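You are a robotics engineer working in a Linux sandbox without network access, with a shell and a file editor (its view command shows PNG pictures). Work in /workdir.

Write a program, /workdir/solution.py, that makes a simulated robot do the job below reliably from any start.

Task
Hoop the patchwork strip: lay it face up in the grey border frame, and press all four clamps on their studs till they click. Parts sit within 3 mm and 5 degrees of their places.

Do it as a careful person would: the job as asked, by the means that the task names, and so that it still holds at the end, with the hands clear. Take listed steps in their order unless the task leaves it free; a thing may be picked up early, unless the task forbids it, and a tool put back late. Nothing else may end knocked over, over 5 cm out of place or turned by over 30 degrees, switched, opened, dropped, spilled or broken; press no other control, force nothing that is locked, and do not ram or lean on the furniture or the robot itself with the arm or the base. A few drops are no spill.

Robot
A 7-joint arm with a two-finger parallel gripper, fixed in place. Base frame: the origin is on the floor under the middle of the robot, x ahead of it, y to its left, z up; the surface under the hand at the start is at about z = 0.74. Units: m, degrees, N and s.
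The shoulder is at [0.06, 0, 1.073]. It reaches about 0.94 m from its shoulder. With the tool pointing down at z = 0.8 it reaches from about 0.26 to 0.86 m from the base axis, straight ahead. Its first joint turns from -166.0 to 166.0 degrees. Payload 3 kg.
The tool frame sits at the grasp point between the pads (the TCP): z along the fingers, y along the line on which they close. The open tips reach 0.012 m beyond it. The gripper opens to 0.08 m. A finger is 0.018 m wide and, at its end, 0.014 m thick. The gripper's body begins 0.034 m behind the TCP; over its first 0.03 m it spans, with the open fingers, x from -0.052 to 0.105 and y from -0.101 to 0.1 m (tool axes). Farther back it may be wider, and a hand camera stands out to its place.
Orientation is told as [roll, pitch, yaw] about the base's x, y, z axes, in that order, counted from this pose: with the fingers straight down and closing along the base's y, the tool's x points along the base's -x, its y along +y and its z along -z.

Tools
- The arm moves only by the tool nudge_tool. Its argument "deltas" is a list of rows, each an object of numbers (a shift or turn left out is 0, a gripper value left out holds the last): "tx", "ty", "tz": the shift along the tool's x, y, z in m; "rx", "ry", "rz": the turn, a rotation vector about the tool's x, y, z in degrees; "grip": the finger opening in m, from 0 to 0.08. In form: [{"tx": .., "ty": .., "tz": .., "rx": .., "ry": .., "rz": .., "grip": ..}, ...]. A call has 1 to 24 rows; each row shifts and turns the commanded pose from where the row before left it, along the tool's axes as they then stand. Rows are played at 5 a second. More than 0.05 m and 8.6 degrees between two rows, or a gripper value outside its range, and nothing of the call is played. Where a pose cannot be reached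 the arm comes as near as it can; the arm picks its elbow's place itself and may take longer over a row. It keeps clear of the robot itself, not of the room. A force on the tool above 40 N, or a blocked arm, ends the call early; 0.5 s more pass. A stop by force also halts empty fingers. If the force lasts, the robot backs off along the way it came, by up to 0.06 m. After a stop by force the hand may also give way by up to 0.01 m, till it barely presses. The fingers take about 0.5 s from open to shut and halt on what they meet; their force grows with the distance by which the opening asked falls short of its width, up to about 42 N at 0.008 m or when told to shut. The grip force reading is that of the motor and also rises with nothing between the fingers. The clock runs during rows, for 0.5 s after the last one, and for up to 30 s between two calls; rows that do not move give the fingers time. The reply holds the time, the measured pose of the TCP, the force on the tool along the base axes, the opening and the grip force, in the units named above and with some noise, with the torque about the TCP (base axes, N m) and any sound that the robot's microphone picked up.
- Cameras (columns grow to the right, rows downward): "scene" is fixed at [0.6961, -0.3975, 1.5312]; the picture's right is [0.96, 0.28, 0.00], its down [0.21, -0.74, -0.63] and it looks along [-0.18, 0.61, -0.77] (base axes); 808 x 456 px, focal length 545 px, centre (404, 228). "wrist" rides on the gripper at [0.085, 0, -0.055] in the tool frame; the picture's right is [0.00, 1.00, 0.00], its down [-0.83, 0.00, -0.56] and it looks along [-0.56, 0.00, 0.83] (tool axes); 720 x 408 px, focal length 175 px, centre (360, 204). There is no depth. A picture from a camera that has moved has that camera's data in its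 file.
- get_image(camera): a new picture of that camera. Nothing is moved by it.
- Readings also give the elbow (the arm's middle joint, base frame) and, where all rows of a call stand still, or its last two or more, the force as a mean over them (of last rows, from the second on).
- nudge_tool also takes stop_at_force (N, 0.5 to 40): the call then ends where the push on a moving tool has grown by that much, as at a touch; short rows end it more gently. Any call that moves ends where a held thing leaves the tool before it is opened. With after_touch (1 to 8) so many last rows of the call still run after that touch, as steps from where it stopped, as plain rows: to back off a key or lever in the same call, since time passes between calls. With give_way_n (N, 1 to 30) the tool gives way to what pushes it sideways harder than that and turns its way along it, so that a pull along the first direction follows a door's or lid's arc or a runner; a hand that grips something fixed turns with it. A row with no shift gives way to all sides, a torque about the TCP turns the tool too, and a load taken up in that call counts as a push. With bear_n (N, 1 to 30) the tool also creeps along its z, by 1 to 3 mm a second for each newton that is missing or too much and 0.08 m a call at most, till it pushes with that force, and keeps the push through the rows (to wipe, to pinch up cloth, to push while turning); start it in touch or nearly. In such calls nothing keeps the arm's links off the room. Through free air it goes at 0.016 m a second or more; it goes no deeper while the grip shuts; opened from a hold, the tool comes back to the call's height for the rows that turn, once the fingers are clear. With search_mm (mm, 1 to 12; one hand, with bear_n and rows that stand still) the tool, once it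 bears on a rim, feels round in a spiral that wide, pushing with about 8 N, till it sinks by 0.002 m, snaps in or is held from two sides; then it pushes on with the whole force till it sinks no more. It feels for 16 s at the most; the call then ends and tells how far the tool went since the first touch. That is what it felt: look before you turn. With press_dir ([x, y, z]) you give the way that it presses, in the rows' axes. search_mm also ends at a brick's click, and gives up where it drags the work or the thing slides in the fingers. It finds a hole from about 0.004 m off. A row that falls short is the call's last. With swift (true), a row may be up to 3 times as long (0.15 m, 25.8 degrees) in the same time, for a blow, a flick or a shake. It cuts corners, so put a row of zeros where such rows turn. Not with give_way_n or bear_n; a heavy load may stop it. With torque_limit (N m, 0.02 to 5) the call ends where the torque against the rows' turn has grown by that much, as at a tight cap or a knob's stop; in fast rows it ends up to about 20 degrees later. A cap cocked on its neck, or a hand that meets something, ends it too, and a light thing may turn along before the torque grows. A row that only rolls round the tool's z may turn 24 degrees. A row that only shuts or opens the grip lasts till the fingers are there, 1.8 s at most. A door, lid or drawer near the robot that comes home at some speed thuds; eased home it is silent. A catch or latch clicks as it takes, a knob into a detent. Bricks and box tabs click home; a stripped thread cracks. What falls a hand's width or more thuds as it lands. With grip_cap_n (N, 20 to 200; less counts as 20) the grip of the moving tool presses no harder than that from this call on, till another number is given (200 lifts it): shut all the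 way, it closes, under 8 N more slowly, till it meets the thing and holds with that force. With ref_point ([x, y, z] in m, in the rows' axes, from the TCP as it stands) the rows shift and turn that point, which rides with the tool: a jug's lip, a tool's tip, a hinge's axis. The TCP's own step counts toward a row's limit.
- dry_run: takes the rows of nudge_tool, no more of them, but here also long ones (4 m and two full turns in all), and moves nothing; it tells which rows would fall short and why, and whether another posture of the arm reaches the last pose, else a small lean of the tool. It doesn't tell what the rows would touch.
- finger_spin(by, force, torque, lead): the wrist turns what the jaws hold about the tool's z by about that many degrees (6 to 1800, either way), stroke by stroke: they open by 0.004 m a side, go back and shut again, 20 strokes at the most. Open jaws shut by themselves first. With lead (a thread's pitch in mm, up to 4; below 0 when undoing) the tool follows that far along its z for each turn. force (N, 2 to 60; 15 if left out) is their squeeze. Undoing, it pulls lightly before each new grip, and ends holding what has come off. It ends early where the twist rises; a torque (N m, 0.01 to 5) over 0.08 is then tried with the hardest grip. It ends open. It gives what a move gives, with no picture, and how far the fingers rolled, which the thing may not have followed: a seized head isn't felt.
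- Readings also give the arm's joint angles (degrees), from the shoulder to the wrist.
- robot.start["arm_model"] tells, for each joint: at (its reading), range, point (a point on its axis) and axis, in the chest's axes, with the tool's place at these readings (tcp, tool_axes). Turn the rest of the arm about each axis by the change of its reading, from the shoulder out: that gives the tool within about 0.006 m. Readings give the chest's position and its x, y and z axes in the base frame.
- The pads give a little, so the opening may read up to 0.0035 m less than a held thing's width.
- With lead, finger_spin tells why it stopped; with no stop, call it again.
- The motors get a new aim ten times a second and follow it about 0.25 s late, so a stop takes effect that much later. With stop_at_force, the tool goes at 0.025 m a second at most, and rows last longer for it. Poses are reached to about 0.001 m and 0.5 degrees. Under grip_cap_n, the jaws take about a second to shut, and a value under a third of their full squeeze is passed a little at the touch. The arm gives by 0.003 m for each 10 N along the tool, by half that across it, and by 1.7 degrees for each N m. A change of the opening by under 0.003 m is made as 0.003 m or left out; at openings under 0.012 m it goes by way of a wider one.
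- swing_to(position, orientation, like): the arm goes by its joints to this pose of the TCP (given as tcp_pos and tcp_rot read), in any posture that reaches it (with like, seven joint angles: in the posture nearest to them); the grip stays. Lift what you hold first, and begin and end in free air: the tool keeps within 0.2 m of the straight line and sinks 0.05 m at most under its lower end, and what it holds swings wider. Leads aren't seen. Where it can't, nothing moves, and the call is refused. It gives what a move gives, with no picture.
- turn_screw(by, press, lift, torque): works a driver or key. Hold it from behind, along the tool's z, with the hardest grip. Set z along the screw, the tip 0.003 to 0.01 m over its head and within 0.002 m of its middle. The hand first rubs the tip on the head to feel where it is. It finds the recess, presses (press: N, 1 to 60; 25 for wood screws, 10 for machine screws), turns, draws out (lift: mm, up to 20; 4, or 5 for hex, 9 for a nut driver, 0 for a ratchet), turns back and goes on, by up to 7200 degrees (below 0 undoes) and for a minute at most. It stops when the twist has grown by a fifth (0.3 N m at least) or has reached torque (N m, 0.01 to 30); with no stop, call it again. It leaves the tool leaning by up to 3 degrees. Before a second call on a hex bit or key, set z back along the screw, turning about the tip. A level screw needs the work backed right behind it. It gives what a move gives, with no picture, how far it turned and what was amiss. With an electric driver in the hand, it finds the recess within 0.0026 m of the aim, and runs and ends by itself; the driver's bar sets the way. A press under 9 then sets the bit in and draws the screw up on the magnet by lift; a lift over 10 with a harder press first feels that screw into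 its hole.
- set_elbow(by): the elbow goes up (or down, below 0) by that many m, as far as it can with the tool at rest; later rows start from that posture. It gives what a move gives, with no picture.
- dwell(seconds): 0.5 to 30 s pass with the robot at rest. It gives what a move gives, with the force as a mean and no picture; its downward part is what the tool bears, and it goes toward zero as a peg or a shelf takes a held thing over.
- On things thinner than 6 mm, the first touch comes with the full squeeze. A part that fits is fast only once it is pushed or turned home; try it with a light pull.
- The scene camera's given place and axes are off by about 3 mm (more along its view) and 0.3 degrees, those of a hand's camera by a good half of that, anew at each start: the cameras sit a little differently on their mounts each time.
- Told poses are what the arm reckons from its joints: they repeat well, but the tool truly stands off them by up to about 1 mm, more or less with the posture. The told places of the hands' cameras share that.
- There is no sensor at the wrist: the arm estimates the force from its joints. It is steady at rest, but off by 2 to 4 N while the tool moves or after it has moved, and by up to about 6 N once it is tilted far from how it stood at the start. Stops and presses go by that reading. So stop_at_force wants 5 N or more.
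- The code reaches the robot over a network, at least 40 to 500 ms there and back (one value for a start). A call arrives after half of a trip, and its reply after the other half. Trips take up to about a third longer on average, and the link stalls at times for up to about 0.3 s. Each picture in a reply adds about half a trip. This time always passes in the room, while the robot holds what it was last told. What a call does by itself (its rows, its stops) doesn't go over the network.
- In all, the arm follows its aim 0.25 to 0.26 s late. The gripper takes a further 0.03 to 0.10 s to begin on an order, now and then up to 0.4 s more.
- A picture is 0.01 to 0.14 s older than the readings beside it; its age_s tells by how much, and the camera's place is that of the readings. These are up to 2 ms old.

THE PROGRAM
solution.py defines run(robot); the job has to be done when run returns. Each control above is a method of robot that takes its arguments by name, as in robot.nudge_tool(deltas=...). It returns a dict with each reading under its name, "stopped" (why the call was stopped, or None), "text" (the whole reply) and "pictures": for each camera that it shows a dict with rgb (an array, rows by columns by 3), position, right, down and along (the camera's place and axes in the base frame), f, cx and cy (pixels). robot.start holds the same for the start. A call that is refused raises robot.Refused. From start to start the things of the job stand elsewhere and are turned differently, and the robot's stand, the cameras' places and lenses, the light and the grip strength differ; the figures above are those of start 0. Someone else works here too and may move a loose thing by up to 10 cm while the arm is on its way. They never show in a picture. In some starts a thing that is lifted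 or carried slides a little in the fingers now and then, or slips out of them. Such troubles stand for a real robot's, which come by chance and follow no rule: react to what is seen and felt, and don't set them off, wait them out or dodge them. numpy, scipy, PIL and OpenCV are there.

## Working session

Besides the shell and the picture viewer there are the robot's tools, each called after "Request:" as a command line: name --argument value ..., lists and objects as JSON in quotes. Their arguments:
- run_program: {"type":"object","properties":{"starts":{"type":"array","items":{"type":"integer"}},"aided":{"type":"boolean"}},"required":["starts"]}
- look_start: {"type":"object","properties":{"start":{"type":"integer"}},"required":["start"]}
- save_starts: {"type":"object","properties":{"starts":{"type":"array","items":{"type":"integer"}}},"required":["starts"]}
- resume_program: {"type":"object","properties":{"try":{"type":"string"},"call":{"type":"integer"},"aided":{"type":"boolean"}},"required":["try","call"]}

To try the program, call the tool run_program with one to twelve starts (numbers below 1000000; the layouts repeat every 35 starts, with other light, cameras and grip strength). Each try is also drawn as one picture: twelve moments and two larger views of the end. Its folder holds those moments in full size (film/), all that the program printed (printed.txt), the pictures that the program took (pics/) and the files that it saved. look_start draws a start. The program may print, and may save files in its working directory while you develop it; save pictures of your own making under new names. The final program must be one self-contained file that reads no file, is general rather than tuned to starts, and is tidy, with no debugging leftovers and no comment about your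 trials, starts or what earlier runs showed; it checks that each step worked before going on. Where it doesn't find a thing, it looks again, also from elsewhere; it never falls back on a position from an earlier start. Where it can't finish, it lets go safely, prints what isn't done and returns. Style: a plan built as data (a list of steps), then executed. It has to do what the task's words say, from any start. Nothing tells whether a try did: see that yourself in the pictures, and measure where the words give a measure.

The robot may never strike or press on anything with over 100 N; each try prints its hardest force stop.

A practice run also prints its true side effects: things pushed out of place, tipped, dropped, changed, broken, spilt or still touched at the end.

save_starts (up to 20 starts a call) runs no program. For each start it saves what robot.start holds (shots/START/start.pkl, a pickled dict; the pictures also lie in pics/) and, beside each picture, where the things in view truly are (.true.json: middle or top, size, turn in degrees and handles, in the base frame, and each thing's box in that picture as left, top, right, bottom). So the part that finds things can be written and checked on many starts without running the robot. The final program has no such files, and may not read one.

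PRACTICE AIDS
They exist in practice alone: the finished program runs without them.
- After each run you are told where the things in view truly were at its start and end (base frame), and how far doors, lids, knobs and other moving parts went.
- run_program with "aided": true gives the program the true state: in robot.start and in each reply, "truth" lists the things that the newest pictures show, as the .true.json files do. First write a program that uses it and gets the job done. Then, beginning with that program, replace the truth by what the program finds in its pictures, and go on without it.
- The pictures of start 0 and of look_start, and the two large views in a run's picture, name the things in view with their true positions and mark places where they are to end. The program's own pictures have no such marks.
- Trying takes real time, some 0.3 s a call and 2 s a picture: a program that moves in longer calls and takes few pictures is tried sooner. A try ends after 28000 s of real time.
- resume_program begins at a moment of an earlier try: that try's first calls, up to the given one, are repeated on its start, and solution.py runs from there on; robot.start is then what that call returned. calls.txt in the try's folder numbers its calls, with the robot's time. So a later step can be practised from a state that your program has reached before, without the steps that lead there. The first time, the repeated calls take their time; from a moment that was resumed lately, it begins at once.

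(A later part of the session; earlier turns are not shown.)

```bash
cd /workdir; cat src/3_arm.py src/4_grasps.py
```

```text
# ---------------------------------------------------------------------------- the arm

DOWN = np.diag([-1.0, 1.0, -1.0, 1.0])
WRIST_BEHIND, WRIST_ASIDE = 0.207, 0.088
STRETCH_LIMITS, ROLL_LIMITS = (0.33, 0.711), (-105, 195)
FAST, SLOW, CREEP = 40 * MM, 5 * MM, 1.4 * MM    # the length of a row
POSE_SLACK = np.array([0.7 * MM] * 3 + [0.4] * 3)


class Trouble(Exception):
    """Something did not go as it should."""


class Arm:
    """Moves by poses.  Rows count from the commanded pose, so that is kept as the aim."""

    def __init__(self, robot):
        self.robot, self.clicks, self.pops = robot, 0, 0
        self.shoulder = np.add(robot.start["chest position"], robot.start["arm_model"]["point"][0])
        self.read(robot.start)
        self.aim = self.pose

    def read(self, reply):
        self.pose = pose(*reply["tcp_pos"], *reply["tcp_rot"][::-1]) @ DOWN
        self.gap, self.stopped = reply["finger_gap"], reply.get("stopped")
        self.listen(reply)

    def listen(self, reply):
        """Count the clamps that snap on and those that pop off again."""
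        sounds = " ".join(re.findall(r"heard:(.*)", reply.get("text", "")))
        self.clicks += sounds.count("snap") + sounds.count("click")
        self.pops += sounds.count("pop")

    def picture(self, camera):
        reply = self.robot.get_image(camera=camera)
        self.listen(reply)
        return reply["pictures"][camera]

    def play(self, rows, **options):
        self.read(self.robot.nudge_tool(deltas=rows, **options))
        if self.stopped:
            self.aim = self.pose

    def posture(self, poses):
        """The distance from shoulder to wrist, and the hand's roll, at poses of the tool."""
        axis, ahead = poses[..., :3, 2], -poses[..., :3, 0]
        flange = poses[..., :3, 3] - WRIST_BEHIND * axis - self.shoulder
        along = (flange * axis).sum(-1)
        outward = flange - along[..., None] * axis
        roll = np.degrees(np.arctan2((np.cross(ahead, outward) * axis).sum(-1), (outward * ahead).sum(-1)))
        return np.hypot(along, np.linalg.norm(outward, axis=-1) - WRIST_ASIDE), (roll + 135) % 360 - 135

    def turning(self, poses):
        """How far the hand has to roll to get to the poses."""
        return np.abs(self.posture(poses)[1] - self.posture(self.pose)[1])

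    def reaches(self, poses, spare=0.0):
        stretch, roll = self.posture(poses)
        return ((STRETCH_LIMITS[0] < stretch) & (stretch < STRETCH_LIMITS[1] - spare)
                & (ROLL_LIMITS[0] < roll) & (roll < ROLL_LIMITS[1]))

    def path(self, targets, pace, start=None):
        """Poses a row apart; the hand turns about the vertical, the way round that the wrist allows."""
        poses = [self.aim if start is None else start]
        for end in targets:
            begin = poses[-1]
            a, b = [complex(*(p[:2, 3] - self.shoulder[:2])) for p in (begin, end)]
            turn = self.posture(end)[1] - self.posture(begin)[1] + np.angle(b / a, deg=True)
            rest = step_between(begin, pose(yaw=-turn) @ end) * (0, 0, 0, 1, 1, 1)
            way = end[:3, 3] - begin[:3, 3]
            count = int(max(np.linalg.norm(way) / pace, (abs(turn) + np.linalg.norm(rest)) / 8)) + 1
            for share in np.arange(1, count + 1) / count:
                poses.append(pose(yaw=share * turn) @ begin @ twists(share * rest)[0])
                poses[-1][:3, 3] = begin[:3, 3] + share * way
        return poses[1:]

    def follow(self, poses, **options):
        """Go through the poses and settle; tell whether the way was free."""
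        while poses:
            now, poses = poses[:22], poses[22:]
            rows = [dict(zip(("tx", "ty", "tz", "rx", "ry", "rz"), step_between(a, b).tolist()))
                    for a, b in zip([self.aim] + now, now)]
            self.aim = now[-1]
            self.play(rows + ([] if poses else [{}, {}]), **options)
            if self.stopped:
                return False
        return True

    def move(self, *targets, pace=FAST):
        """Move through free air, and once more if the tool is not quite there."""
        for legs in (targets, targets[-1:]):
            if not self.follow(self.path(legs, pace)):
                raise Trouble(f"the arm was stopped: {self.stopped}")
            off = step_between(self.aim, self.pose)
            self.aim = self.aim @ twists(off - np.clip(off, -POSE_SLACK, POSE_SLACK))[0]
            if (np.abs(off) < 1.5 * POSE_SLACK).all():
                return

    def rise(self, by):
        self.move(shifted(self.aim, UP * by), pace=2 * SLOW)

    def lower(self, z, force, gently=12 * MM, pace=CREEP):
        """Go straight down to a height, the last part gently; tell whether a touch ended it."""
        end = at_height(self.aim, z)
        near = at_height(end, min(z + gently, self.aim[2, 3]))
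        if self.follow(self.path([near], SLOW) + self.path([end], pace, near), stop_at_force=force):
            return False
        if "force" not in self.stopped:
            raise Trouble(f"the arm was stopped: {self.stopped}")
        self.aim = at_height(end, self.pose[2, 3])
        return True

    def grip(self, opening, force=200):
        for _ in range(3):
            self.play([{"grip": float(opening)}, {}], grip_cap_n=force)
            if not self.stopped:
                return
        raise Trouble(f"the fingers were stopped: {self.stopped}")

    def press(self, force, pace):
        """Push straight down till the force is reached; the arm then eases off by itself."""
        self.lower(self.aim[2, 3] - 30 * MM, force, gently=30 * MM, pace=pace)

    def feel_for_fit(self):
        """Bear down lightly and spiral till the held part sinks onto its studs."""
        self.play([{}] * 6, bear_n=12, search_mm=4, press_dir=(-self.pose[2, :3]).tolist())
        self.aim = self.pose


# ---------------------------------------------------------------------------- ways to take a part

LEAST_ROOM = 1.4 * MM
Grasp = namedtuple("Grasp", "hold width opening cost")    # hold: the tool in the part's frame


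@functools.lru_cache(maxsize=None)
def grasps(model):
    """Ways to pinch a part from above, the plainest first."""
    found, half = [], model.box.half
    for turn in (0, 180, 90, 270):
        length, width = 2 * half[:2] if turn % 180 == 0 else 2 * half[1::-1]
        if width > 0.06:
            continue
        offsets = [x * MM for x in (0, 6, -6, 14, -14, 28, -28, 42, -42, 52, -52) if abs(x) * MM < length / 2 - 6 * MM]
        for offset, lean, tip, slant, margin in itertools.product(
                offsets, range(-40, 41, 10), model.tip_heights, (0, 6, -6, 11, -11), (6 * MM, 3.5 * MM)):
            opening, slope = width + 2 * margin, np.sin(np.radians(abs(slant)))
            # The lowest corner of the fingertips stands that high over the part's underside.
            height = tip + (opening / 2 + 14 * MM) * slope
            if height + width / 2 * slope > 2 * half[2] - min(4 * MM, half[2]):
                continue
            height += 9 * MM * np.sin(np.radians(abs(lean)))
            hold = (pose(yaw=turn) @ pose(offset, 0, height - half[2], pitch=lean, roll=slant)
                    @ pose(z=FINGERTIP) @ DOWN)
            cost = (abs(offset) / (8 * MM) + abs(lean) / 5 + abs(slant) / 1.5 + (margin < 5 * MM)
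                    + abs(tip - model.tip_heights[0]) / (1.5 * MM) + (turn % 180 > 0))
            found.append(Grasp(hold, width, opening, cost))
    return sorted(found, key=lambda grasp: grasp.cost)


def best_grasp(arm, model, part, obstacles, spare=0.0):
    """The reachable grasp that best combines plainness with room for the hand, and that room."""
    options = grasps(model)
    tools = part @ np.array([grasp.hold for grasp in options])
    turning = arm.turning(tools) / 360
    best, least = (None, 0.0), np.inf
    for index in np.nonzero(arm.reaches(tools, spare))[0]:
        grasp = options[index]
        if grasp.cost > least:
            break
        # The hand goes down by touch, so it needs no room under the fingertips.
        room = clearance(placed(shifted(tools[index], 3 * MM * UP), hand_points(grasp.opening)), obstacles)
        cost = grasp.cost + turning[index] + max(0, 4 - room / MM) + 25 * (room < LEAST_ROOM)
        if cost < least:
            best, least = (grasp, room), cost
    return best
```

```bash
cd /workdir; cat src/5_job.py
```

```text
# ---------------------------------------------------------------------------- the job

HOVER = 55 * MM                                   # the hand looks from that far over a grasp
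CARRY_Z = FRAME_Z + 20 * MM                       # the underside of a carried part
IN_THE_FINGERS = np.array([5 * MM, 0.6 * MM, 2.5 * MM, 0.7, 4, 0.7])    # along the tool's axes
# How far a part may be from its seat, as shifts and turns, and still count as being there.
OVER_THE_RECESS = np.array([5 * MM, 5 * MM, 6 * MM, 8, 4, 6])
IN_THE_RECESS = np.array([1.5 * MM, 1.5 * MM, 0.9 * MM, 0.7, 0.7, 2])
ON_THE_STUDS = np.array([2.5 * MM, 2.5 * MM, 3 * MM, 5, 4, 4])
PUSHES = (33, CREEP), (36, 2 * CREEP), (39, SLOW)    # force and pace; a faster push ends harder
Held = namedtuple("Held", "model hold width")


def flips(part):
    return np.array([part, part @ pose(yaw=180)])


def squared(hold):
    """A hold after the pads have centred the part and squared it to themselves."""
    inside = np.linalg.inv(hold)
    across = inside[:3, np.abs(inside[1, :3]).argmax()]
    turn = np.degrees(np.cross(across * np.sign(across[1]), (0, 1, 0)))
    inside[:3, :3], inside[1, 3] = twists(np.r_[0, 0, 0, turn])[0, :3, :3] @ inside[:3, :3], 0
    return np.linalg.inv(inside)


class Job:
    def __init__(self, robot):
        self.robot, self.arm = robot, Arm(robot)
        self.home = self.arm.pose
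        self.jig = self.frame = self.held = None
        self.wrist_error, self.scene_error = np.zeros(3), np.zeros(3)
        self.loose = {STRIP: [], LONG: [], SHORT: []}
        self.fitted = []

    # ---- what stands where

    def obstacles(self):
        return ([box.moved(self.jig) for box in [BENCH, BOARD, FRAME, *STOPS, *STUDS, *RESTS, *KEEP_OUT]]
                + self.fitted_boxes()
                + [model.box.moved(part) for model, parts in self.loose.items() for part in parts])

    def fitted_boxes(self):
        return [model.box.moved(self.frame @ seat) for model, seat in self.fitted]

    def on_bench(self, points):
        points = placed(np.linalg.inv(self.jig), points)
        return BENCH.covers(points) & ~np.any([box.covers(points) for box in KEEP_OUT], axis=0)

    def note(self, model, sightings, guesses=()):
        """Keep the newest places of the loose parts of a kind; guesses only fill the gaps."""
        kept = []
        for part in [*sightings, *self.loose[model], *guesses]:
            if not any(model.box.moved(other).covers(part[:3, 3], 9 * MM) for other in kept):
                kept.append(part)
        self.loose[model] = kept[:self.missing(model)]

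    def missing(self, model):
        return model.count - sum(fitted is model for fitted, _ in self.fitted)

    def forget(self, model, part):
        self.loose[model] = [other for other in self.loose[model] if other is not part]

    # ---- looking

    def view(self, camera="wrist", picture=None):
        picture = picture or self.arm.picture(camera)
        hand = [box.moved(self.arm.pose) for box in [*fingers(self.arm.gap), PALM]]
        error = self.scene_error if camera == "scene" else self.arm.pose[:3, :3] @ self.wrist_error
        return View(picture, error, hand + [box for box in self.fitted_boxes() if box.half[2] > 5 * MM])

    def over(self, spot, height):
        """The upright tool over a spot, lined up with it and turned least from how it stands."""
        return self.handiest(flips(shifted(spot, UP * height)) @ DOWN)

    def handiest(self, tools):
        return tools[np.argmin(self.arm.turning(tools) + 1000 * ~self.arm.reaches(tools))]

    def views_from(self, tools):
        for tool in tools:
            if self.arm.reaches(tool) and (self.jig is None or self.room([tool], self.obstacles()) > 5 * MM):
                self.travel(tool)
                yield self.view()

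    def survey(self):
        """Pictures of the bench from here, and then from more and more other places."""
        yield self.view("scene")
        yield self.view()
        if self.jig is None:
            lookouts = [pose(yaw=turn) @ self.home for turn in (-30, 30, 0)]
        else:
            lookouts = [self.jig @ pose(x, y, 0.15, yaw=90) @ DOWN
                        for x, y in ((0, -0.12), (-0.2, -0.1), (-0.15, 0.08), (0.12, 0.04), (0.2, -0.12))]
        for view in self.views_from(lookouts):
            yield view
            yield self.view("scene")

    def glances(self):
        """Pictures of what lies under the hand: from here, then from either side, against glare and cover."""
        yield self.view()
        upright = level(self.arm.pose @ DOWN)
        nearer = shifted(upright, 0.08 * (self.arm.shoulder - upright[:3, 3]))
        yield from self.views_from(nearer @ pose(yaw=turn) @ DOWN for turn in (75, -75))

    def take_stock(self, view):
        """Note the loose parts in a picture; gives the kinds that it shows beyond doubt."""
        shown = []
        for model in filter(self.missing, self.loose):
            height = (self.jig @ STRIP_REST)[2, 3] if model is STRIP else TABLE_Z + model.box.half[2]
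            found = view.search(model, height, self.on_bench)
            sure = [part for part, score in found if score > model.threshold + 0.1]
            self.note(model, sure, [part for part, score in found if score > model.threshold])
            shown += [model] * len(sure)
        return shown

    def recall(self, model):
        """The rough place of the nearest loose part of that kind."""
        if not self.loose[model]:
            for view in self.survey():
                if model in self.take_stock(view):
                    return self.loose[model][0]
        if not self.loose[model]:
            raise Trouble(f"no {model.name} is to be seen")
        return min(self.loose[model], key=lambda part: apart(part, self.frame))

    def measure(self, model, expected):
        """The exact place of the part that should lie about there, from the hand camera."""
        self.forget(model, expected)
        for view in self.glances():
            self.take_stock(view)
            for radius in model.box.half[0] + np.array([0.02, 0.14]):
                part = view.examine(model, expected[2, 3], lambda points: self.on_bench(points) & (
                    np.linalg.norm(points[:, :2] - expected[:2, 3], axis=1) < radius), expected)
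                if part is not None:
                    self.note(model, [part])
                    return part
        raise Trouble(f"the {model.name} is not where it was")

    def measure_frame(self, view):
        fit = view.fit(JIG, self.jig, IN_ITS_STOPS)
        if fit.support > 0.45:
            self.frame = level(fit.pose)

    def measure_held(self, view):
        """See how the part sits in the fingers now."""
        model, hold, _ = self.held
        spread = (np.abs(hold[:3, :3]) @ IN_THE_FINGERS.reshape(2, 3).T).T.ravel()
        expected = self.arm.pose @ np.linalg.inv(squared(hold))
        fit = view.fit(model, expected, spread)
        if fit.support < 0.85:
            fit = max(fit, view.fit(model, expected, 3 * spread), key=lambda tried: tried.support)
        if fit.support < 0.55:
            raise Trouble(f"the {model.name} is not in the fingers as it should be")
        self.held = self.held._replace(hold=np.linalg.inv(fit.pose) @ self.arm.pose)
        view.block(model.box.moved(fit.pose))

    # ---- moving about

    def room(self, tools, obstacles):
        """The least distance that the hand and what it holds keep from the obstacles."""
        points = hand_points(round(self.arm.gap, 3))
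        if self.held:
            points = np.r_[points, placed(np.linalg.inv(self.held.hold), self.held.model.box.edge_points(8 * MM))]
        return clearance(placed(np.array(tools), points), obstacles)

    def travel(self, target):
        """Go by the first way that is free: straight, raised, or turning over the frame."""
        if self.jig is None:
            return self.arm.move(target)
        ends, obstacles = [self.arm.aim, target], self.obstacles()
        raised = [at_height(end, max(ends[0][2, 3], ends[1][2, 3]) + 15 * MM) for end in ends]
        central = [shifted(end, (self.jig[:3, 3] - end[:3, 3]) * (1, 1, 0)) for end in raised]
        enough = min(6 * MM, self.room(ends, obstacles)) - MM

        def freedom(way):
            poses = np.array(self.arm.path(way, 15 * MM))
            return min(enough, self.room(poses, obstacles)) - (~self.arm.reaches(poses, -2 * MM)).any()

        self.arm.move(*max([[target], [*raised, target], [raised[0], *central, raised[1], target]], key=freedom))

    def carrying(self, tool):
        """The tool's pose, raised or lowered till the held part just clears the jig."""
        corners = self.held.model.box.moved(tool @ np.linalg.inv(self.held.hold)).corners()
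        return shifted(tool, UP * (CARRY_Z - corners[:, 2].min()))

    # ---- taking and putting down

    def approach(self, model):
        """Hover over a loose part that the fingers can take; gives its exact place and the grasp."""
        part, seen_from = self.recall(model), None
        for _ in range(10):
            grasp, room = best_grasp(self.arm, model, part, self.obstacles())
            hover = shifted(part @ grasp.hold if grasp else self.fingertip_pose(model, part), UP * HOVER)
            self.travel(hover)
            if grasp and abs(self.arm.gap - grasp.opening) > MM:
                self.arm.grip(grasp.opening)
            if seen_from is None or apart(seen_from, hover) > 0.03:
                part, seen_from = self.measure(model, part), hover
            elif room < LEAST_ROOM:
                part, seen_from = self.drag(model, part), None
            else:
                return part, grasp
        raise Trouble(f"the fingers can't get at the {model.name}")

    def fingertip_pose(self, model, part):
        """A pose with the shut fingertips on a part's top: upright on its middle, or leaning to reach it."""
        tools = [self.over(level(part), model.box.half[2] + FINGERTIP)]
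        for lean, along, turn in grid((0, 15, 30, 38), (0, 0.7, -0.7), (0, 180)):
            spot = placed(part, np.array([[along, 0, 1]]) * model.box.half)[0]
            outward = np.angle(complex(*(spot - self.arm.shoulder)[:2]), deg=True)
            tools.append(pose(*spot, outward) @ pose(z=9 * MM * np.sin(np.radians(lean)), pitch=-lean)
                         @ pose(z=FINGERTIP, yaw=turn) @ DOWN)
        obstacles = self.obstacles()
        for tool in tools:
            if self.arm.reaches(tool) and clearance(placed(shifted(tool, 3 * MM * UP), hand_points(0)), obstacles) > 0:
                return tool
        self.forget(model, part)
        raise Trouble(f"the {model.name} is out of reach")

    def touch(self, model, part):
        """Set the shut fingertips on a part's top."""
        tool = self.fingertip_pose(model, part)
        self.arm.grip(0, 20)
        self.travel(shifted(tool, 20 * MM * UP))
        if not self.arm.lower(tool[2, 3] - 5 * MM, 5):
            raise Trouble(f"the fingertips missed the {model.name}")

    def drag(self, model, part):
        """Draw a part by its top to where it has more room and lies nearer; gives its new place."""
        self.touch(model, part)
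        self.forget(model, part)
        pressing, obstacles = shifted(self.arm.aim, -3 * MM * UP), self.obstacles()[1:]
        outline = model.box.moved(shifted(part, 2 * MM * UP)).edge_points(5 * MM)

        def gain(way):
            rooms = [clearance(outline + share * way, obstacles) for share in (0, 0.1, 0.3, 0.6, 1)]
            tools = np.array([shifted(self.arm.aim, share * way + 3 * MM * UP) for share in (0.5, 1)])
            free = min(rooms) > min(rooms[0], 3 * MM) - MM and self.room(tools, obstacles) > 0
            stretch = self.arm.posture(shifted(level(part), way) @ DOWN)[0]
            return min(rooms[-1], 0.025) - max(stretch, 0.68) + (free and self.arm.reaches(tools).all())

        way = max((pose(yaw=turn)[:3, 0] * length for turn, length in grid(range(0, 360, 15), (0.03, 0.06))), key=gain)
        self.arm.follow(self.arm.path([pressing], CREEP) + self.arm.path([shifted(pressing, way)], SLOW, pressing),
                        stop_at_force=20)
        self.arm.rise(35 * MM)
        self.note(model, [shifted(part, way)])
        return self.loose[model][0]

    def pick(self, model, part, grasp):
        height = (part @ grasp.hold)[2, 3]
        self.arm.lower(height, 8, gently=15 * MM)
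        if self.arm.pose[2, 3] > height + 3 * MM:
            raise Trouble(f"the fingers met something on the way to the {model.name}")
        self.arm.grip(*model.squeeze)
        if abs(self.arm.gap - grasp.width + MM) > 2.5 * MM:
            self.arm.grip(grasp.opening)
            raise Trouble(f"the fingers did not close on the {model.name}")
        self.held = Held(model, squared(np.linalg.inv(part) @ self.arm.pose), grasp.width)
        self.forget(model, part)
        self.arm.rise(max(10 * MM, self.carrying(self.arm.aim)[2, 3] - self.arm.aim[2, 3]))
        self.measure_held(self.view())

    def release(self):
        self.arm.grip(self.held.width + 8 * MM)
        self.held = None
        self.arm.rise(45 * MM)

    def free_spots(self):
        """Places where the held part would be easy to take again, the handiest first."""
        model, hold, _ = self.held
        if model is STRIP:
            spots = flips(self.jig @ STRIP_REST)
        else:
            spots = [at_height(self.jig @ pose(x, y, 0, yaw), TABLE_Z + model.box.half[2]) for x, y, yaw
                     in grid(np.linspace(-0.28, 0.24, 14), np.linspace(-0.24, 0.16, 11), range(0, 360, 45))]
        obstacles = self.obstacles()
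        for spot in sorted(spots, key=lambda spot: apart(spot, self.arm.pose) + apart(spot, self.frame)
                           + self.arm.turning(spot @ hold) * MM):
            tool = spot @ hold
            roomy = model is STRIP or (
                self.arm.reaches(tool, 0.04) and self.arm.reaches(flips(spot) @ DOWN, 0.04).any()
                and clearance(model.box.moved(spot).edge_points(0.01), obstacles[1:]) > 0.035)
            if roomy and self.arm.reaches(tool) and self.room([shifted(tool, 10 * MM * UP)], obstacles) > LEAST_ROOM:
                yield spot

    def set_aside(self):
        model, hold, _ = self.held
        spot = next(self.free_spots(), None)
        if spot is None:
            raise Trouble(f"there is no free spot for the {model.name}")
        self.travel(self.carrying(spot @ hold))
        self.arm.lower((spot @ hold)[2, 3] - 3 * MM, 6)
        self.note(model, [spot])
        self.release()

    def seating_pose(self, seat):
        return self.handiest(flips(self.frame @ seat) @ self.held.hold)

    def held_well(self, seat):
        """Whether the part can go to its seat, and be pressed there, as it is held."""
        model, hold, _ = self.held
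        tool = self.seating_pose(seat)
        tips = placed(hold, FINGERTIP * UP[None])[0]
        return (self.arm.reaches(tool) and tilt_of(hold) < 13 and abs(hold[2, 1]) < 0.035
                and np.linalg.norm(tips[:2]) < model.off_centre
                and tips[2] > model.tip_heights[0] - model.box.half[2] - 2 * MM)

    def bring(self, model, seat, part, grasp):
        """Take the part, anew if it sits badly in the fingers, and hold it exactly over its seat."""
        for _ in range(3):
            self.pick(model, part, grasp)
            if self.held_well(seat) and self.line_up(seat):
                return
            self.set_aside()
            part, grasp = self.approach(model)
        raise Trouble(f"the {model.name} won't sit well in the fingers")

    def line_up(self, seat):
        """Look at the held part and the frame together, and correct; tell whether it is still held well."""
        self.travel(self.carrying(self.seating_pose(seat)))
        view = self.view()
        self.measure_held(view)
        self.measure_frame(view)
        if not self.held_well(seat):
            return False
        self.arm.move(shifted(self.seating_pose(seat), UP * (self.held.model.drop + 4 * MM)), pace=SLOW)
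        return True

    def inspect(self, model, seat):
        """Look at a part that should be on its seat; gives its step from there."""
        self.travel(self.over(self.frame @ seat, 0.065))
        view = self.view()
        fit = view.fit(model, self.frame @ seat, LYING_ANY_WAY)
        if fit.support < 0.55:
            raise Trouble(f"the {model.name} is not on the frame")
        if model is not STRIP:
            view.block(model.box.moved(fit.pose))
        self.measure_frame(view)
        return step_between(self.frame @ seat, fit.pose)

    def lies_near(self, part, seat, within):
        return any((np.abs(step_between(self.frame @ seat, turned)) < within).all() for turned in flips(part))

    def holding(self):
        return self.held is not None and abs(self.arm.gap - self.held.width) < 2 * MM

    def recover(self):
        """Get the hand empty and up, without dropping anything."""
        if self.holding():
            with contextlib.suppress(Trouble):
                self.arm.rise(max(0, self.carrying(self.arm.aim)[2, 3] - self.arm.aim[2, 3]))
                return self.set_aside()
        if self.held:
            if self.holding():
                self.arm.lower(self.arm.aim[2, 3] - 0.06, 6, gently=0.03)
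            below = at_height(level(self.arm.pose @ np.linalg.inv(self.held.hold)), FRAME_Z)
            self.note(self.held.model, [below])
            self.release()
        elif self.arm.pose[2, 3] < FRAME_Z + 0.05:
            self.arm.rise(0.04)

    # ---- the steps

    def find_jig(self):
        """Find the jig, then see it from two sides, which also shows how far the cameras are off."""
        def in_reach(points):
            return np.abs(np.linalg.norm(points[:, :2], axis=1) - 0.67) < 0.38

        self.jig = None
        first = [self.view(camera, picture) for camera, picture in sorted(self.robot.start["pictures"].items())]
        for view in itertools.chain(first, self.survey()):
            strips = view.search(STRIP, FRAME_Z + STRIP_REST[2, 3], in_reach)[:1]
            hints = [turned @ np.linalg.inv(STRIP_REST) for strip, _ in strips for turned in flips(strip)]
            found = view.search(JIG, FRAME_Z, in_reach, hints, seeds=8000)
            if found and found[0][1] > JIG.threshold:
                break
        else:
            raise Trouble("the frame is not to be seen")
        rough = self.jig = self.frame = found[0][0]
        self.take_stock(view)
        equations, places, headings = [], [], []
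        for turn in (90, 0):
            self.travel(self.over(self.jig @ pose(yaw=turn), 0.08))
            close = self.view()
            start = close.climb(close.likeness, JIG, [self.jig] * 4, (0.01, 0.01, 0, 0, 0, 2))[0][0]
            fit = close.fit(JIG, start, (3 * MM, 3 * MM, 3 * MM, 0.3, 0.3, 1.5))
            if fit.support < 0.5:
                raise Trouble("the frame is not where it seemed to be")
            self.jig = pose(*fit.pose[:2, 3], FRAME_Z, yaw_of(fit.pose))
            equations.append(np.c_[np.eye(3, 2), -self.arm.pose[:3, :3]])
            places.append(fit.pose[:3, 3] - FRAME_Z * UP)
            headings.append(np.exp(1j * np.radians(yaw_of(fit.pose))))
        solution = np.linalg.lstsq(np.vstack(equations), np.concatenate(places), rcond=None)[0]
        self.jig = self.frame = pose(*solution[:2], FRAME_Z, np.angle(sum(headings), deg=True))
        self.wrist_error = solution[2:]
        correction = self.jig[:3, 3] - rough[:3, 3]
        self.loose = {model: [shifted(part, correction) for part in parts] for model, parts in self.loose.items()}
        if view is first[0]:
            self.scene_error = correction

    def lay(self, model, seat):
        """Lay the strip in the frame's recess and smooth it in."""
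        part, grasp = self.approach(model)
        if self.lies_near(part, seat, OVER_THE_RECESS):
            self.forget(model, part)
        else:
            self.bring(model, seat, part, grasp)
            self.arm.lower(self.seating_pose(seat)[2, 3] - MM, 5)
            self.release()
        for _ in range(4):
            off = self.inspect(model, seat)
            if (np.abs(off) < IN_THE_RECESS).all():
                return self.fitted.append((model, seat))
            self.smooth(model, seat, off)
        raise Trouble("the strip won't go down into the frame")

    def smooth(self, model, seat, off):
        """With a light touch, slide the strip to its place and work it round till it drops in."""
        strip = self.frame @ seat @ twists(off * (1, 1, 1, 0, 0, 1))[0]
        self.touch(model, strip)
        pressing = shifted(self.arm.aim, -2.5 * MM * UP)
        hold = np.linalg.inv(strip) @ pressing
        strokes = [pose(x * MM, y * MM, yaw=turn) for x, y, turn in (
            (0, 0, 0), (1.2, 1.2, 0.5), (1.2, -1.2, -0.5), (-1.2, -1.2, 0.5), (-1.2, 1.2, -0.5), (0, 0, 0))]
        way = [at_height(self.frame @ seat @ stroke @ hold, pressing[2, 3]) for stroke in strokes]
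        self.arm.follow(self.arm.path([pressing, *way], CREEP))
        self.arm.rise(25 * MM)

    def clamp(self, model, seat):
        """Set a clamp on its studs and press it till it clicks."""
        clicks = self.arm.clicks
        part, grasp = self.approach(model)
        if self.lies_near(part, seat, ON_THE_STUDS):
            self.forget(model, part)
        else:
            self.bring(model, seat, part, grasp)
            self.set_on_studs(model, seat)
        for push in (*PUSHES, None):
            off = self.inspect(model, seat)
            if (np.abs(off) > ON_THE_STUDS).any():
                break
            if self.arm.clicks > clicks:
                return self.fitted.append((model, seat))
            if push:
                self.press(model, self.frame @ seat @ twists(off)[0], push)
        self.note(model, [self.frame @ seat @ twists(off)[0]])
        raise Trouble(f"the {model.name} did not click")

    def set_on_studs(self, model, seat):
        for again in (True, True, False):
            home, clicks = self.seating_pose(seat)[2, 3], self.arm.clicks
            # A firm first push lets the studs' chamfers draw the clamp in.
            self.arm.lower(home - 12 * MM, 16, gently=30 * MM)
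            if self.arm.pose[2, 3] > home + STUD_HEIGHT / 2:
                self.arm.feel_for_fit()
            if self.arm.pose[2, 3] < home + STUD_HEIGHT / 2:
                if self.arm.clicks == clicks:
                    self.arm.press(*PUSHES[0])
                return self.release()
            self.arm.rise(10 * MM)
            if not (again and self.line_up(seat)):
                raise Trouble(f"the {model.name} did not find its studs")

    def press(self, model, part, push):
        self.touch(model, part)
        self.arm.press(*push)
        self.arm.rise(25 * MM)

    def press_home(self):
        """Press again if a clamp has popped off since it clicked."""
        clamps = [(model, seat) for model, seat in self.fitted if model is not STRIP]
        for model, seat in clamps:
            if self.arm.clicks - self.arm.pops < len(clamps):
                self.press(model, self.frame @ seat, PUSHES[1])
        if self.arm.clicks - self.arm.pops < len(clamps):
            raise Trouble("a clamp has popped off and won't click again")

    def withdraw(self):
        self.arm.rise(0.1)


Step = namedtuple("Step", "name action arguments vital")
PLAN = [
    Step("find the frame", Job.find_jig, (), True),
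    Step("lay the strip in the frame", Job.lay, (STRIP, pose(z=-1.5 * MM)), True),
    Step("press on the far long clamp", Job.clamp, (LONG, pose(0, 34.5 * MM, 7 * MM)), False),
    Step("press on the near long clamp", Job.clamp, (LONG, pose(0, -34.5 * MM, 7 * MM)), False),
    Step("press on the left short clamp", Job.clamp, (SHORT, pose(-87 * MM, 0, 7 * MM, yaw=90)), False),
    Step("press on the right short clamp", Job.clamp, (SHORT, pose(87 * MM, 0, 7 * MM, yaw=90)), False),
    Step("see that all clamps hold", Job.press_home, (), False),
    Step("take the hand away", Job.withdraw, (), False),
]
ATTEMPTS = 6


def carry_out(job, step):
    for _ in range(ATTEMPTS):
        try:
            step.action(job, *step.arguments)
            return True
        except (Trouble, job.robot.Refused) as trouble:
            print(f"{step.name}: {trouble}")
        try:
            job.recover()
        except (Trouble, job.robot.Refused) as trouble:
            print(f"letting go: {trouble}")
    return False


def run(robot):
    job, undone = Job(robot), []
    for index, step in enumerate(PLAN):
        if not carry_out(job, step):
            undone += PLAN[index:-1] if step.vital else [step]
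            if step.vital:
                break
    print("Not done: " + "; ".join(step.name for step in undone) if undone else "The strip is hooped.")
```

```bash
cd /workdir; cat dev/build.sh dev/debug_tail.py dev/fault_tail.py dev/ed.py dev/lib.py dev/ov.py; ls runs | tail -20
```

```text
#!/bin/bash
cd /workdir; cat src/[0-9]_*.py > solution.py
[ "$1" = final ] || cat dev/debug_tail.py >> solution.py
[ "$1" = fault ] && cat dev/fault_tail.py >> solution.py
python -c "import solution" && wc -l solution.py; rm -rf __pycache__


# ======== DEV ONLY ========
import pickle as _pk, time as _tm, traceback as _tb, sys as _sys
import builtins
_out=None; _print=builtins.print
def print(*a):
    _print(*a,file=_out,flush=True)
    if str(a[0]).startswith(('!!!','Not done','The strip is')): _print(*[str(x)[:600] for x in a])
_T={'t':0,'n':-1,'robot':None,'log':[]}
def _d(T): return f'({T[0,3]*1e3:.1f},{T[1,3]*1e3:.1f},{T[2,3]*1e3:.1f}) y{yaw_of(T):.1f} t{tilt_of(T):.1f}'
def _caller():
    f=_sys._getframe(2); n=[]
    while f and f.f_code.co_name not in('carry_out','run'):
        if not f.f_code.co_name.startswith(('_','<')): n.append(f.f_code.co_name)
        f=f.f_back
    return '/'.join(n[::-1][-4:])
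_play=Arm.play
def _p(self,rows,**o):
    r=self.robot.nudge_tool(deltas=rows,**o); self.read(r); _T['t']=r['time_s']
    ex=' | '.join(l for l in r['text'].split('\n') if l.startswith(('heard','stopped','the tool went')))
    ex=re.sub(r'stopped in row (\d+): the force on the tool changed.*',r'TOUCH\1',ex)
    e=step_between(self.aim,self.pose); ev=np.round((self.pose-self.aim)[:3,3]*1e3,1).tolist()
    print(f"{r['time_s']:.1f} {_caller()} n{len(rows)} {[v for k,v in o.items() if k!='press_dir'] or ''} {r['tcp_pos']} {r['tcp_rot']} e{ev}/{np.linalg.norm(e[3:]):.1f} F{r['ft_force']} g{r['finger_gap']}/{r['finger_force']} {ex[:170]}")
    if self.stopped: self.aim=self.pose
Arm.play=_p
_vi=View.__init__
def _v(self,picture,correction=0.0,blockers=()):
    _vi(self,picture,correction,blockers); _T['n']+=1; self.n=_T['n']
    _T['log'].append(dict(pic=picture,correction=correction,blockers=[tuple(b) for b in blockers],fits=[],who=_caller(),t=_T['t']))
View.__init__=_v
_fit=View.fit
def _f(self,model,prior,spread):
    r=_fit(self,model,prior,spread); nm=getattr(model,'name','frame')
    print(f'   pic{self.n} {_caller()} {nm} {_d(r.pose)} sup {r.support:.2f} moved {np.round(step_between(prior,r.pose)*[1e3,1e3,1e3,1,1,1],1).tolist()}')
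    _T['log'][self.n]['fits'].append((nm,prior,spread,r.pose,r.support)); return r
View.fit=_f
_se=View.search
def _s(self,model,*a,**k):
    r=_se(self,model,*a,**k); print(f'   pic{self.n} search {getattr(model,"name","frame")}',' '.join(f'{s:.2f}{_d(p)}' for p,s in r[:3] if s>.45)); return r
View.search=_s
_bg=best_grasp
def best_grasp(arm,model,part,obstacles,*a):
    g,room=_bg(arm,model,part,obstacles,*a)
    if g is not None:
        e=Rotation.from_matrix((g.hold@DOWN)[:3,:3]).as_euler('xyz',degrees=True); tip=placed(g.hold,np.array([[0,0,.012]]))[0]*1e3
        print(f'   grasp c{g.cost:.1f} room{room*1e3:.1f} off{tip[0]+tip[1]:.0f} z{tip[2]+model.box.half[2]*1e3:.1f} lean{e[1]:.0f} sl{e[0]:.0f} w{g.width*1e3:.0f}/{g.opening*1e3:.0f} stretch {arm.posture(part@g.hold)[0]:.3f}')
    return g,room
_co=carry_out
def carry_out(job,step):
    print('=====',step.name); r=_co(job,step)
    if step.action is Job.find_jig: print('   errors',np.round(job.wrist_error*1e3,1),np.round(job.scene_error*1e3,1))
    return r
_ins=Job.inspect
def _i(self,model,seat):
    r=_ins(self,model,seat); print('   INSPECT',model.name,np.round(r*[1e3,1e3,1e3,1,1,1],2).tolist()); return r
Job.inspect=_i
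_ph=Job.withdraw
def _w(self):
    _ph(self); print('!!! clicks',self.arm.clicks,'pops',self.arm.pops,'searches',_T.get('s',0),'smooth',_T.get('m',0),'aside',_T.get('a',0),'drag',_T.get('d',0),'tip-press',_T.get('p',0))
PLAN[-1]=PLAN[-1]._replace(action=_w)
def _count(c,n,k):
    f=getattr(c,n)
    def _g(*a,**kw):
        _T[k]=_T.get(k,0)+1; return f(*a,**kw)
    setattr(c,n,_g)
for _a in ((Arm,'feel_for_fit','s'),(Job,'smooth','m'),(Job,'set_aside','a'),(Job,'drag','d'),(Job,'press','p')): _count(*_a)
_Tr=Trouble.__init__
def _t(self,*a): _Tr(self,*a); print('!!!!!',_T['t'],*a)
Trouble.__init__=_t
_run=run
def run(robot):
    global _out
    _out=open('log.txt','w'); _T.update(n=-1,log=[],s=0,m=0,a=0,d=0,p=0)
    try: _run(robot)
    except Exception: print('!!!!! CRASH',_tb.format_exc())
    finally: _pk.dump(_T['log'],open('views.pkl','wb'))

# ======== fault injection ========
_lu=Job.line_up; _F={}
def _line_up(self,seat):
    rng=_F.setdefault('rng',np.random.default_rng(int(abs(self.jig[0,3])*1e7)))
    key=seat.tobytes()
    if key not in _F:
        _F[key]=1
        if self.held.model is STRIP or rng.random()<0.75:
            way=self.arm.path([self.carrying(self.seating_pose(seat))],10*MM)
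            self.arm.follow(way[:1+int(len(way)*rng.random()**0.6)])
            self.arm.grip(self.held.width+0.012)
            raise Trouble('INJECTED drop of '+self.held.model.name+' at '+_d(np.linalg.inv(self.jig)@self.arm.pose))
    return _lu(self,seat)
Job.line_up=_line_up
_run2=run
def run(robot):
    _F.clear(); _run2(robot)
def edit(p,*pairs):
    s=open(p).read()
    for a,b in pairs:
        assert s.count(a)==1,(p,a,s.count(a))
        s=s.replace(a,b)
    open(p,'w').write(s)
def between(p,a,b,new):
    s=open(p).read(); i=s.index(a); j=s.index(b,i) if b else len(s)
    open(p,'w').write(s[:i]+new+s[j:])
V,A,G,J,GEO='src/2_vision.py','src/3_arm.py','src/4_grasps.py','src/5_job.py','src/1_geometry.py'
import sys,time,pickle,glob; sys.path.insert(0,'/workdir/dev')
for f in sorted(glob.glob('/workdir/src/[0-9]_*.py')): exec(compile(open(f).read(),f,'exec'))
np.set_printoptions(precision=3,suppress=True,linewidth=200)
def tool(l): return pose(*l['tcp_pos'],*l['tcp_rot'][::-1])@np.diag([-1.,1,-1,1])
def desc(T): return f'({T[0,3]*1e3:.1f},{T[1,3]*1e3:.1f},{T[2,3]*1e3:.1f}) yaw {yaw_of(T):.2f} tilt {tilt_of(T):.2f}'
def overlay(pic,v,items,k=3,crop=None):
    im=cv2.resize(pic['rgb'][...,::-1].copy(),None,fx=k,fy=k,interpolation=cv2.INTER_CUBIC)
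    m=cv2.resize(v.clear,None,fx=k,fy=k,interpolation=cv2.INTER_NEAREST)==0
    im[m]=im[m]*0.6+np.array([60,0,60])*0.4
    allp=[]
    for model,T in items:
        pts,n,f,h=v.edge_pixels(model,T,2)
        px=v.pixels(placed(T,pts)); allp.append(px)
        for p,q,hh in zip(px,f,h):
            cv2.circle(im,tuple(np.round((p+.5)*k-.5).astype(int)),1,(0,255,0) if np.linalg.norm(p-q)<.8 and hh>.05 else (0,0,255),-1)
    if crop is None and allp and len(np.vstack(allp)):
        a=np.vstack(allp); lo=np.maximum(a.min(0)-15,0)*k; hi=(a.max(0)+15)*k
        im=im[int(lo[1]):int(hi[1]),int(lo[0]):int(hi[0])]
    return im
def montage(ims,cols=2,w=800,path='/workdir/dev/a.png'):
    ims=[cv2.resize(i,None,fx=min(w/i.shape[1],0.7*w/i.shape[0]),fy=min(w/i.shape[1],0.7*w/i.shape[0]),interpolation=cv2.INTER_AREA) for i in ims]
    rows=[]
    for i in range(0,len(ims),cols):
        h=max(a.shape[0] for a in ims[i:i+cols]); r=np.zeros((h,w*cols,3),np.uint8)
        for j,a in enumerate(ims[i:i+cols]): r[:a.shape[0],j*w:j*w+a.shape[1]]=a
        rows.append(r)
    cv2.imwrite(path,np.vstack(rows))
exec(open('/workdir/dev/lib.py').read())
MODELS={'frame':JIG,'strip':STRIP,'long clamp':LONG,'short clamp':SHORT}
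def getview(run,n):
    e=pickle.load(open('/workdir/runs/'+run.replace('.','_start')+'/views.pkl','rb'))[n]
    return e,View(e['pic'],e['correction'],[Box(*b) for b in e['blockers']])
if __name__=='__main__':
    ims=[]
    for a in sys.argv[1:]:
        q=a.split(':'); e,v=getview(q[0],int(q[1]))
        if len(q)>2 and q[2]=='all':
            ims.append(overlay(e['pic'],v,[(MODELS[f[0]],f[3]) for f in e['fits']],2,crop=False))
        else:
            f=e['fits'][int(q[2]) if len(q)>2 else 0]; ims.append(overlay(e['pic'],v,[(MODELS[f[0]],f[3])],8))
    montage(ims,*((2,800) if 'all' in sys.argv[1] else (4,420)))
013_start45
013_start47
013_start48
013_start49
013_start50
013_start51
014_start41
014_start48
014_start50
014_start52
014_start53
014_start55
014_start56
014_start58
015_start59
015_start60
015_start61
015_start62
015_start63
015_start64
```

```bash
cd /workdir; for s in 59 60 61 62 63 64; do echo "== $s"; grep -n '!!!!!\|=====' runs/015_start$s/log.txt | cut -c1-170 | head -14; done; ls runs/015_start62; ls dev
```

```text
== 59
1:===== find the frame
13:===== lay the strip in the frame
31:!!!!! 34.2 INJECTED drop of strip at (13.6,1.3,30.8) y-0.2 t0.5
110:!!!!! 125.3 the fingers can't get at the strip
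188:!!!!! 203.6 the fingers can't get at the strip
264:!!!!! 278.8 the fingers can't get at the strip
340:!!!!! 355.4 the fingers can't get at the strip
411:!!!!! 443.8 the strip won't go down into the frame
== 60
1:===== find the frame
12:===== lay the strip in the frame
29:!!!!! 26.6 INJECTED drop of strip at (14.5,55.3,30.7) y-0.0 t0.1
51:!!!!! 37.0 the strip is out of reach
72:!!!!! 43.9 the strip is out of reach
93:!!!!! 50.7 the strip is out of reach
114:!!!!! 57.6 the strip is out of reach
135:!!!!! 64.4 the strip is out of reach
== 61
1:===== find the frame
12:===== lay the strip in the frame
29:!!!!! 26.2 INJECTED drop of strip at (-0.4,19.4,30.0) y-179.9 t0.2
126:!!!!! 111.3 the fingers can't get at the strip
202:!!!!! 175.6 the fingers can't get at the strip
279:!!!!! 243.4 the fingers can't get at the strip
377:!!!!! 341.1 the strip won't go down into the frame
437:!!!!! 398.4 the strip won't go down into the frame
== 62
1:===== find the frame
12:===== lay the strip in the frame
29:!!!!! 28.4 INJECTED drop of strip at (0.5,11.5,29.7) y-0.1 t0.4
87:===== press on the far long clamp
110:!!!!! 111.2 INJECTED drop of long clamp at (2.1,34.2,37.1) y-0.1 t9.6
145:===== press on the near long clamp
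162:!!!!! 159.3 INJECTED drop of long clamp at (-48.5,-25.0,35.7) y21.7 t0.1
235:!!!!! 179.9 the long clamp is not where it was
310:!!!!! 206.9 the long clamp is not where it was
388:!!!!! 232.5 the long clamp is not where it was
463:!!!!! 258.6 the long clamp is not where it was
553:!!!!! 293.4 the long clamp is not where it was
555:===== press on the left short clamp
572:!!!!! 319.1 INJECTED drop of short clamp at (2.0,2.0,36.8) y5.3 t0.0
== 63
1:===== find the frame
12:===== lay the strip in the frame
30:!!!!! 30.3 INJECTED drop of strip at (1.2,18.9,31.3) y179.9 t0.2
133:!!!!! 123.4 the fingers can't get at the strip
210:!!!!! 210.2 the fingers can't get at the strip
288:!!!!! 285.0 the fingers can't get at the strip
366:!!!!! 373.2 the fingers can't get at the strip
444:!!!!! 446.5 the fingers can't get at the strip
== 64
1:===== find the frame
13:===== lay the strip in the frame
30:!!!!! 26.0 INJECTED drop of strip at (0.0,50.4,30.5) y-0.1 t0.1
52:!!!!! 35.7 the strip is out of reach
111:!!!!! 63.6 the strip is out of reach
170:!!!!! 91.5 the strip is out of reach
230:!!!!! 120.5 the strip is out of reach
290:!!!!! 149.4 the strip is out of reach
calls.txt
film
film.png
log.txt
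pics
printed.txt
solution.py
views.pkl
a.png
b.png
base.py
bias.py
build.sh
debug_tail.py
ed.py
fault_tail.py
lib.py
m0.png
m12.png
m18.png
m24.png
m30.png
m6.png
mont.py
ov.py
pr.sh
refit.pkl
refit.py
show.py
t2.py
t3.py
t4.py
t5.py
t6.py
t7.py
t_scene.py
truth.py
vis.py
```

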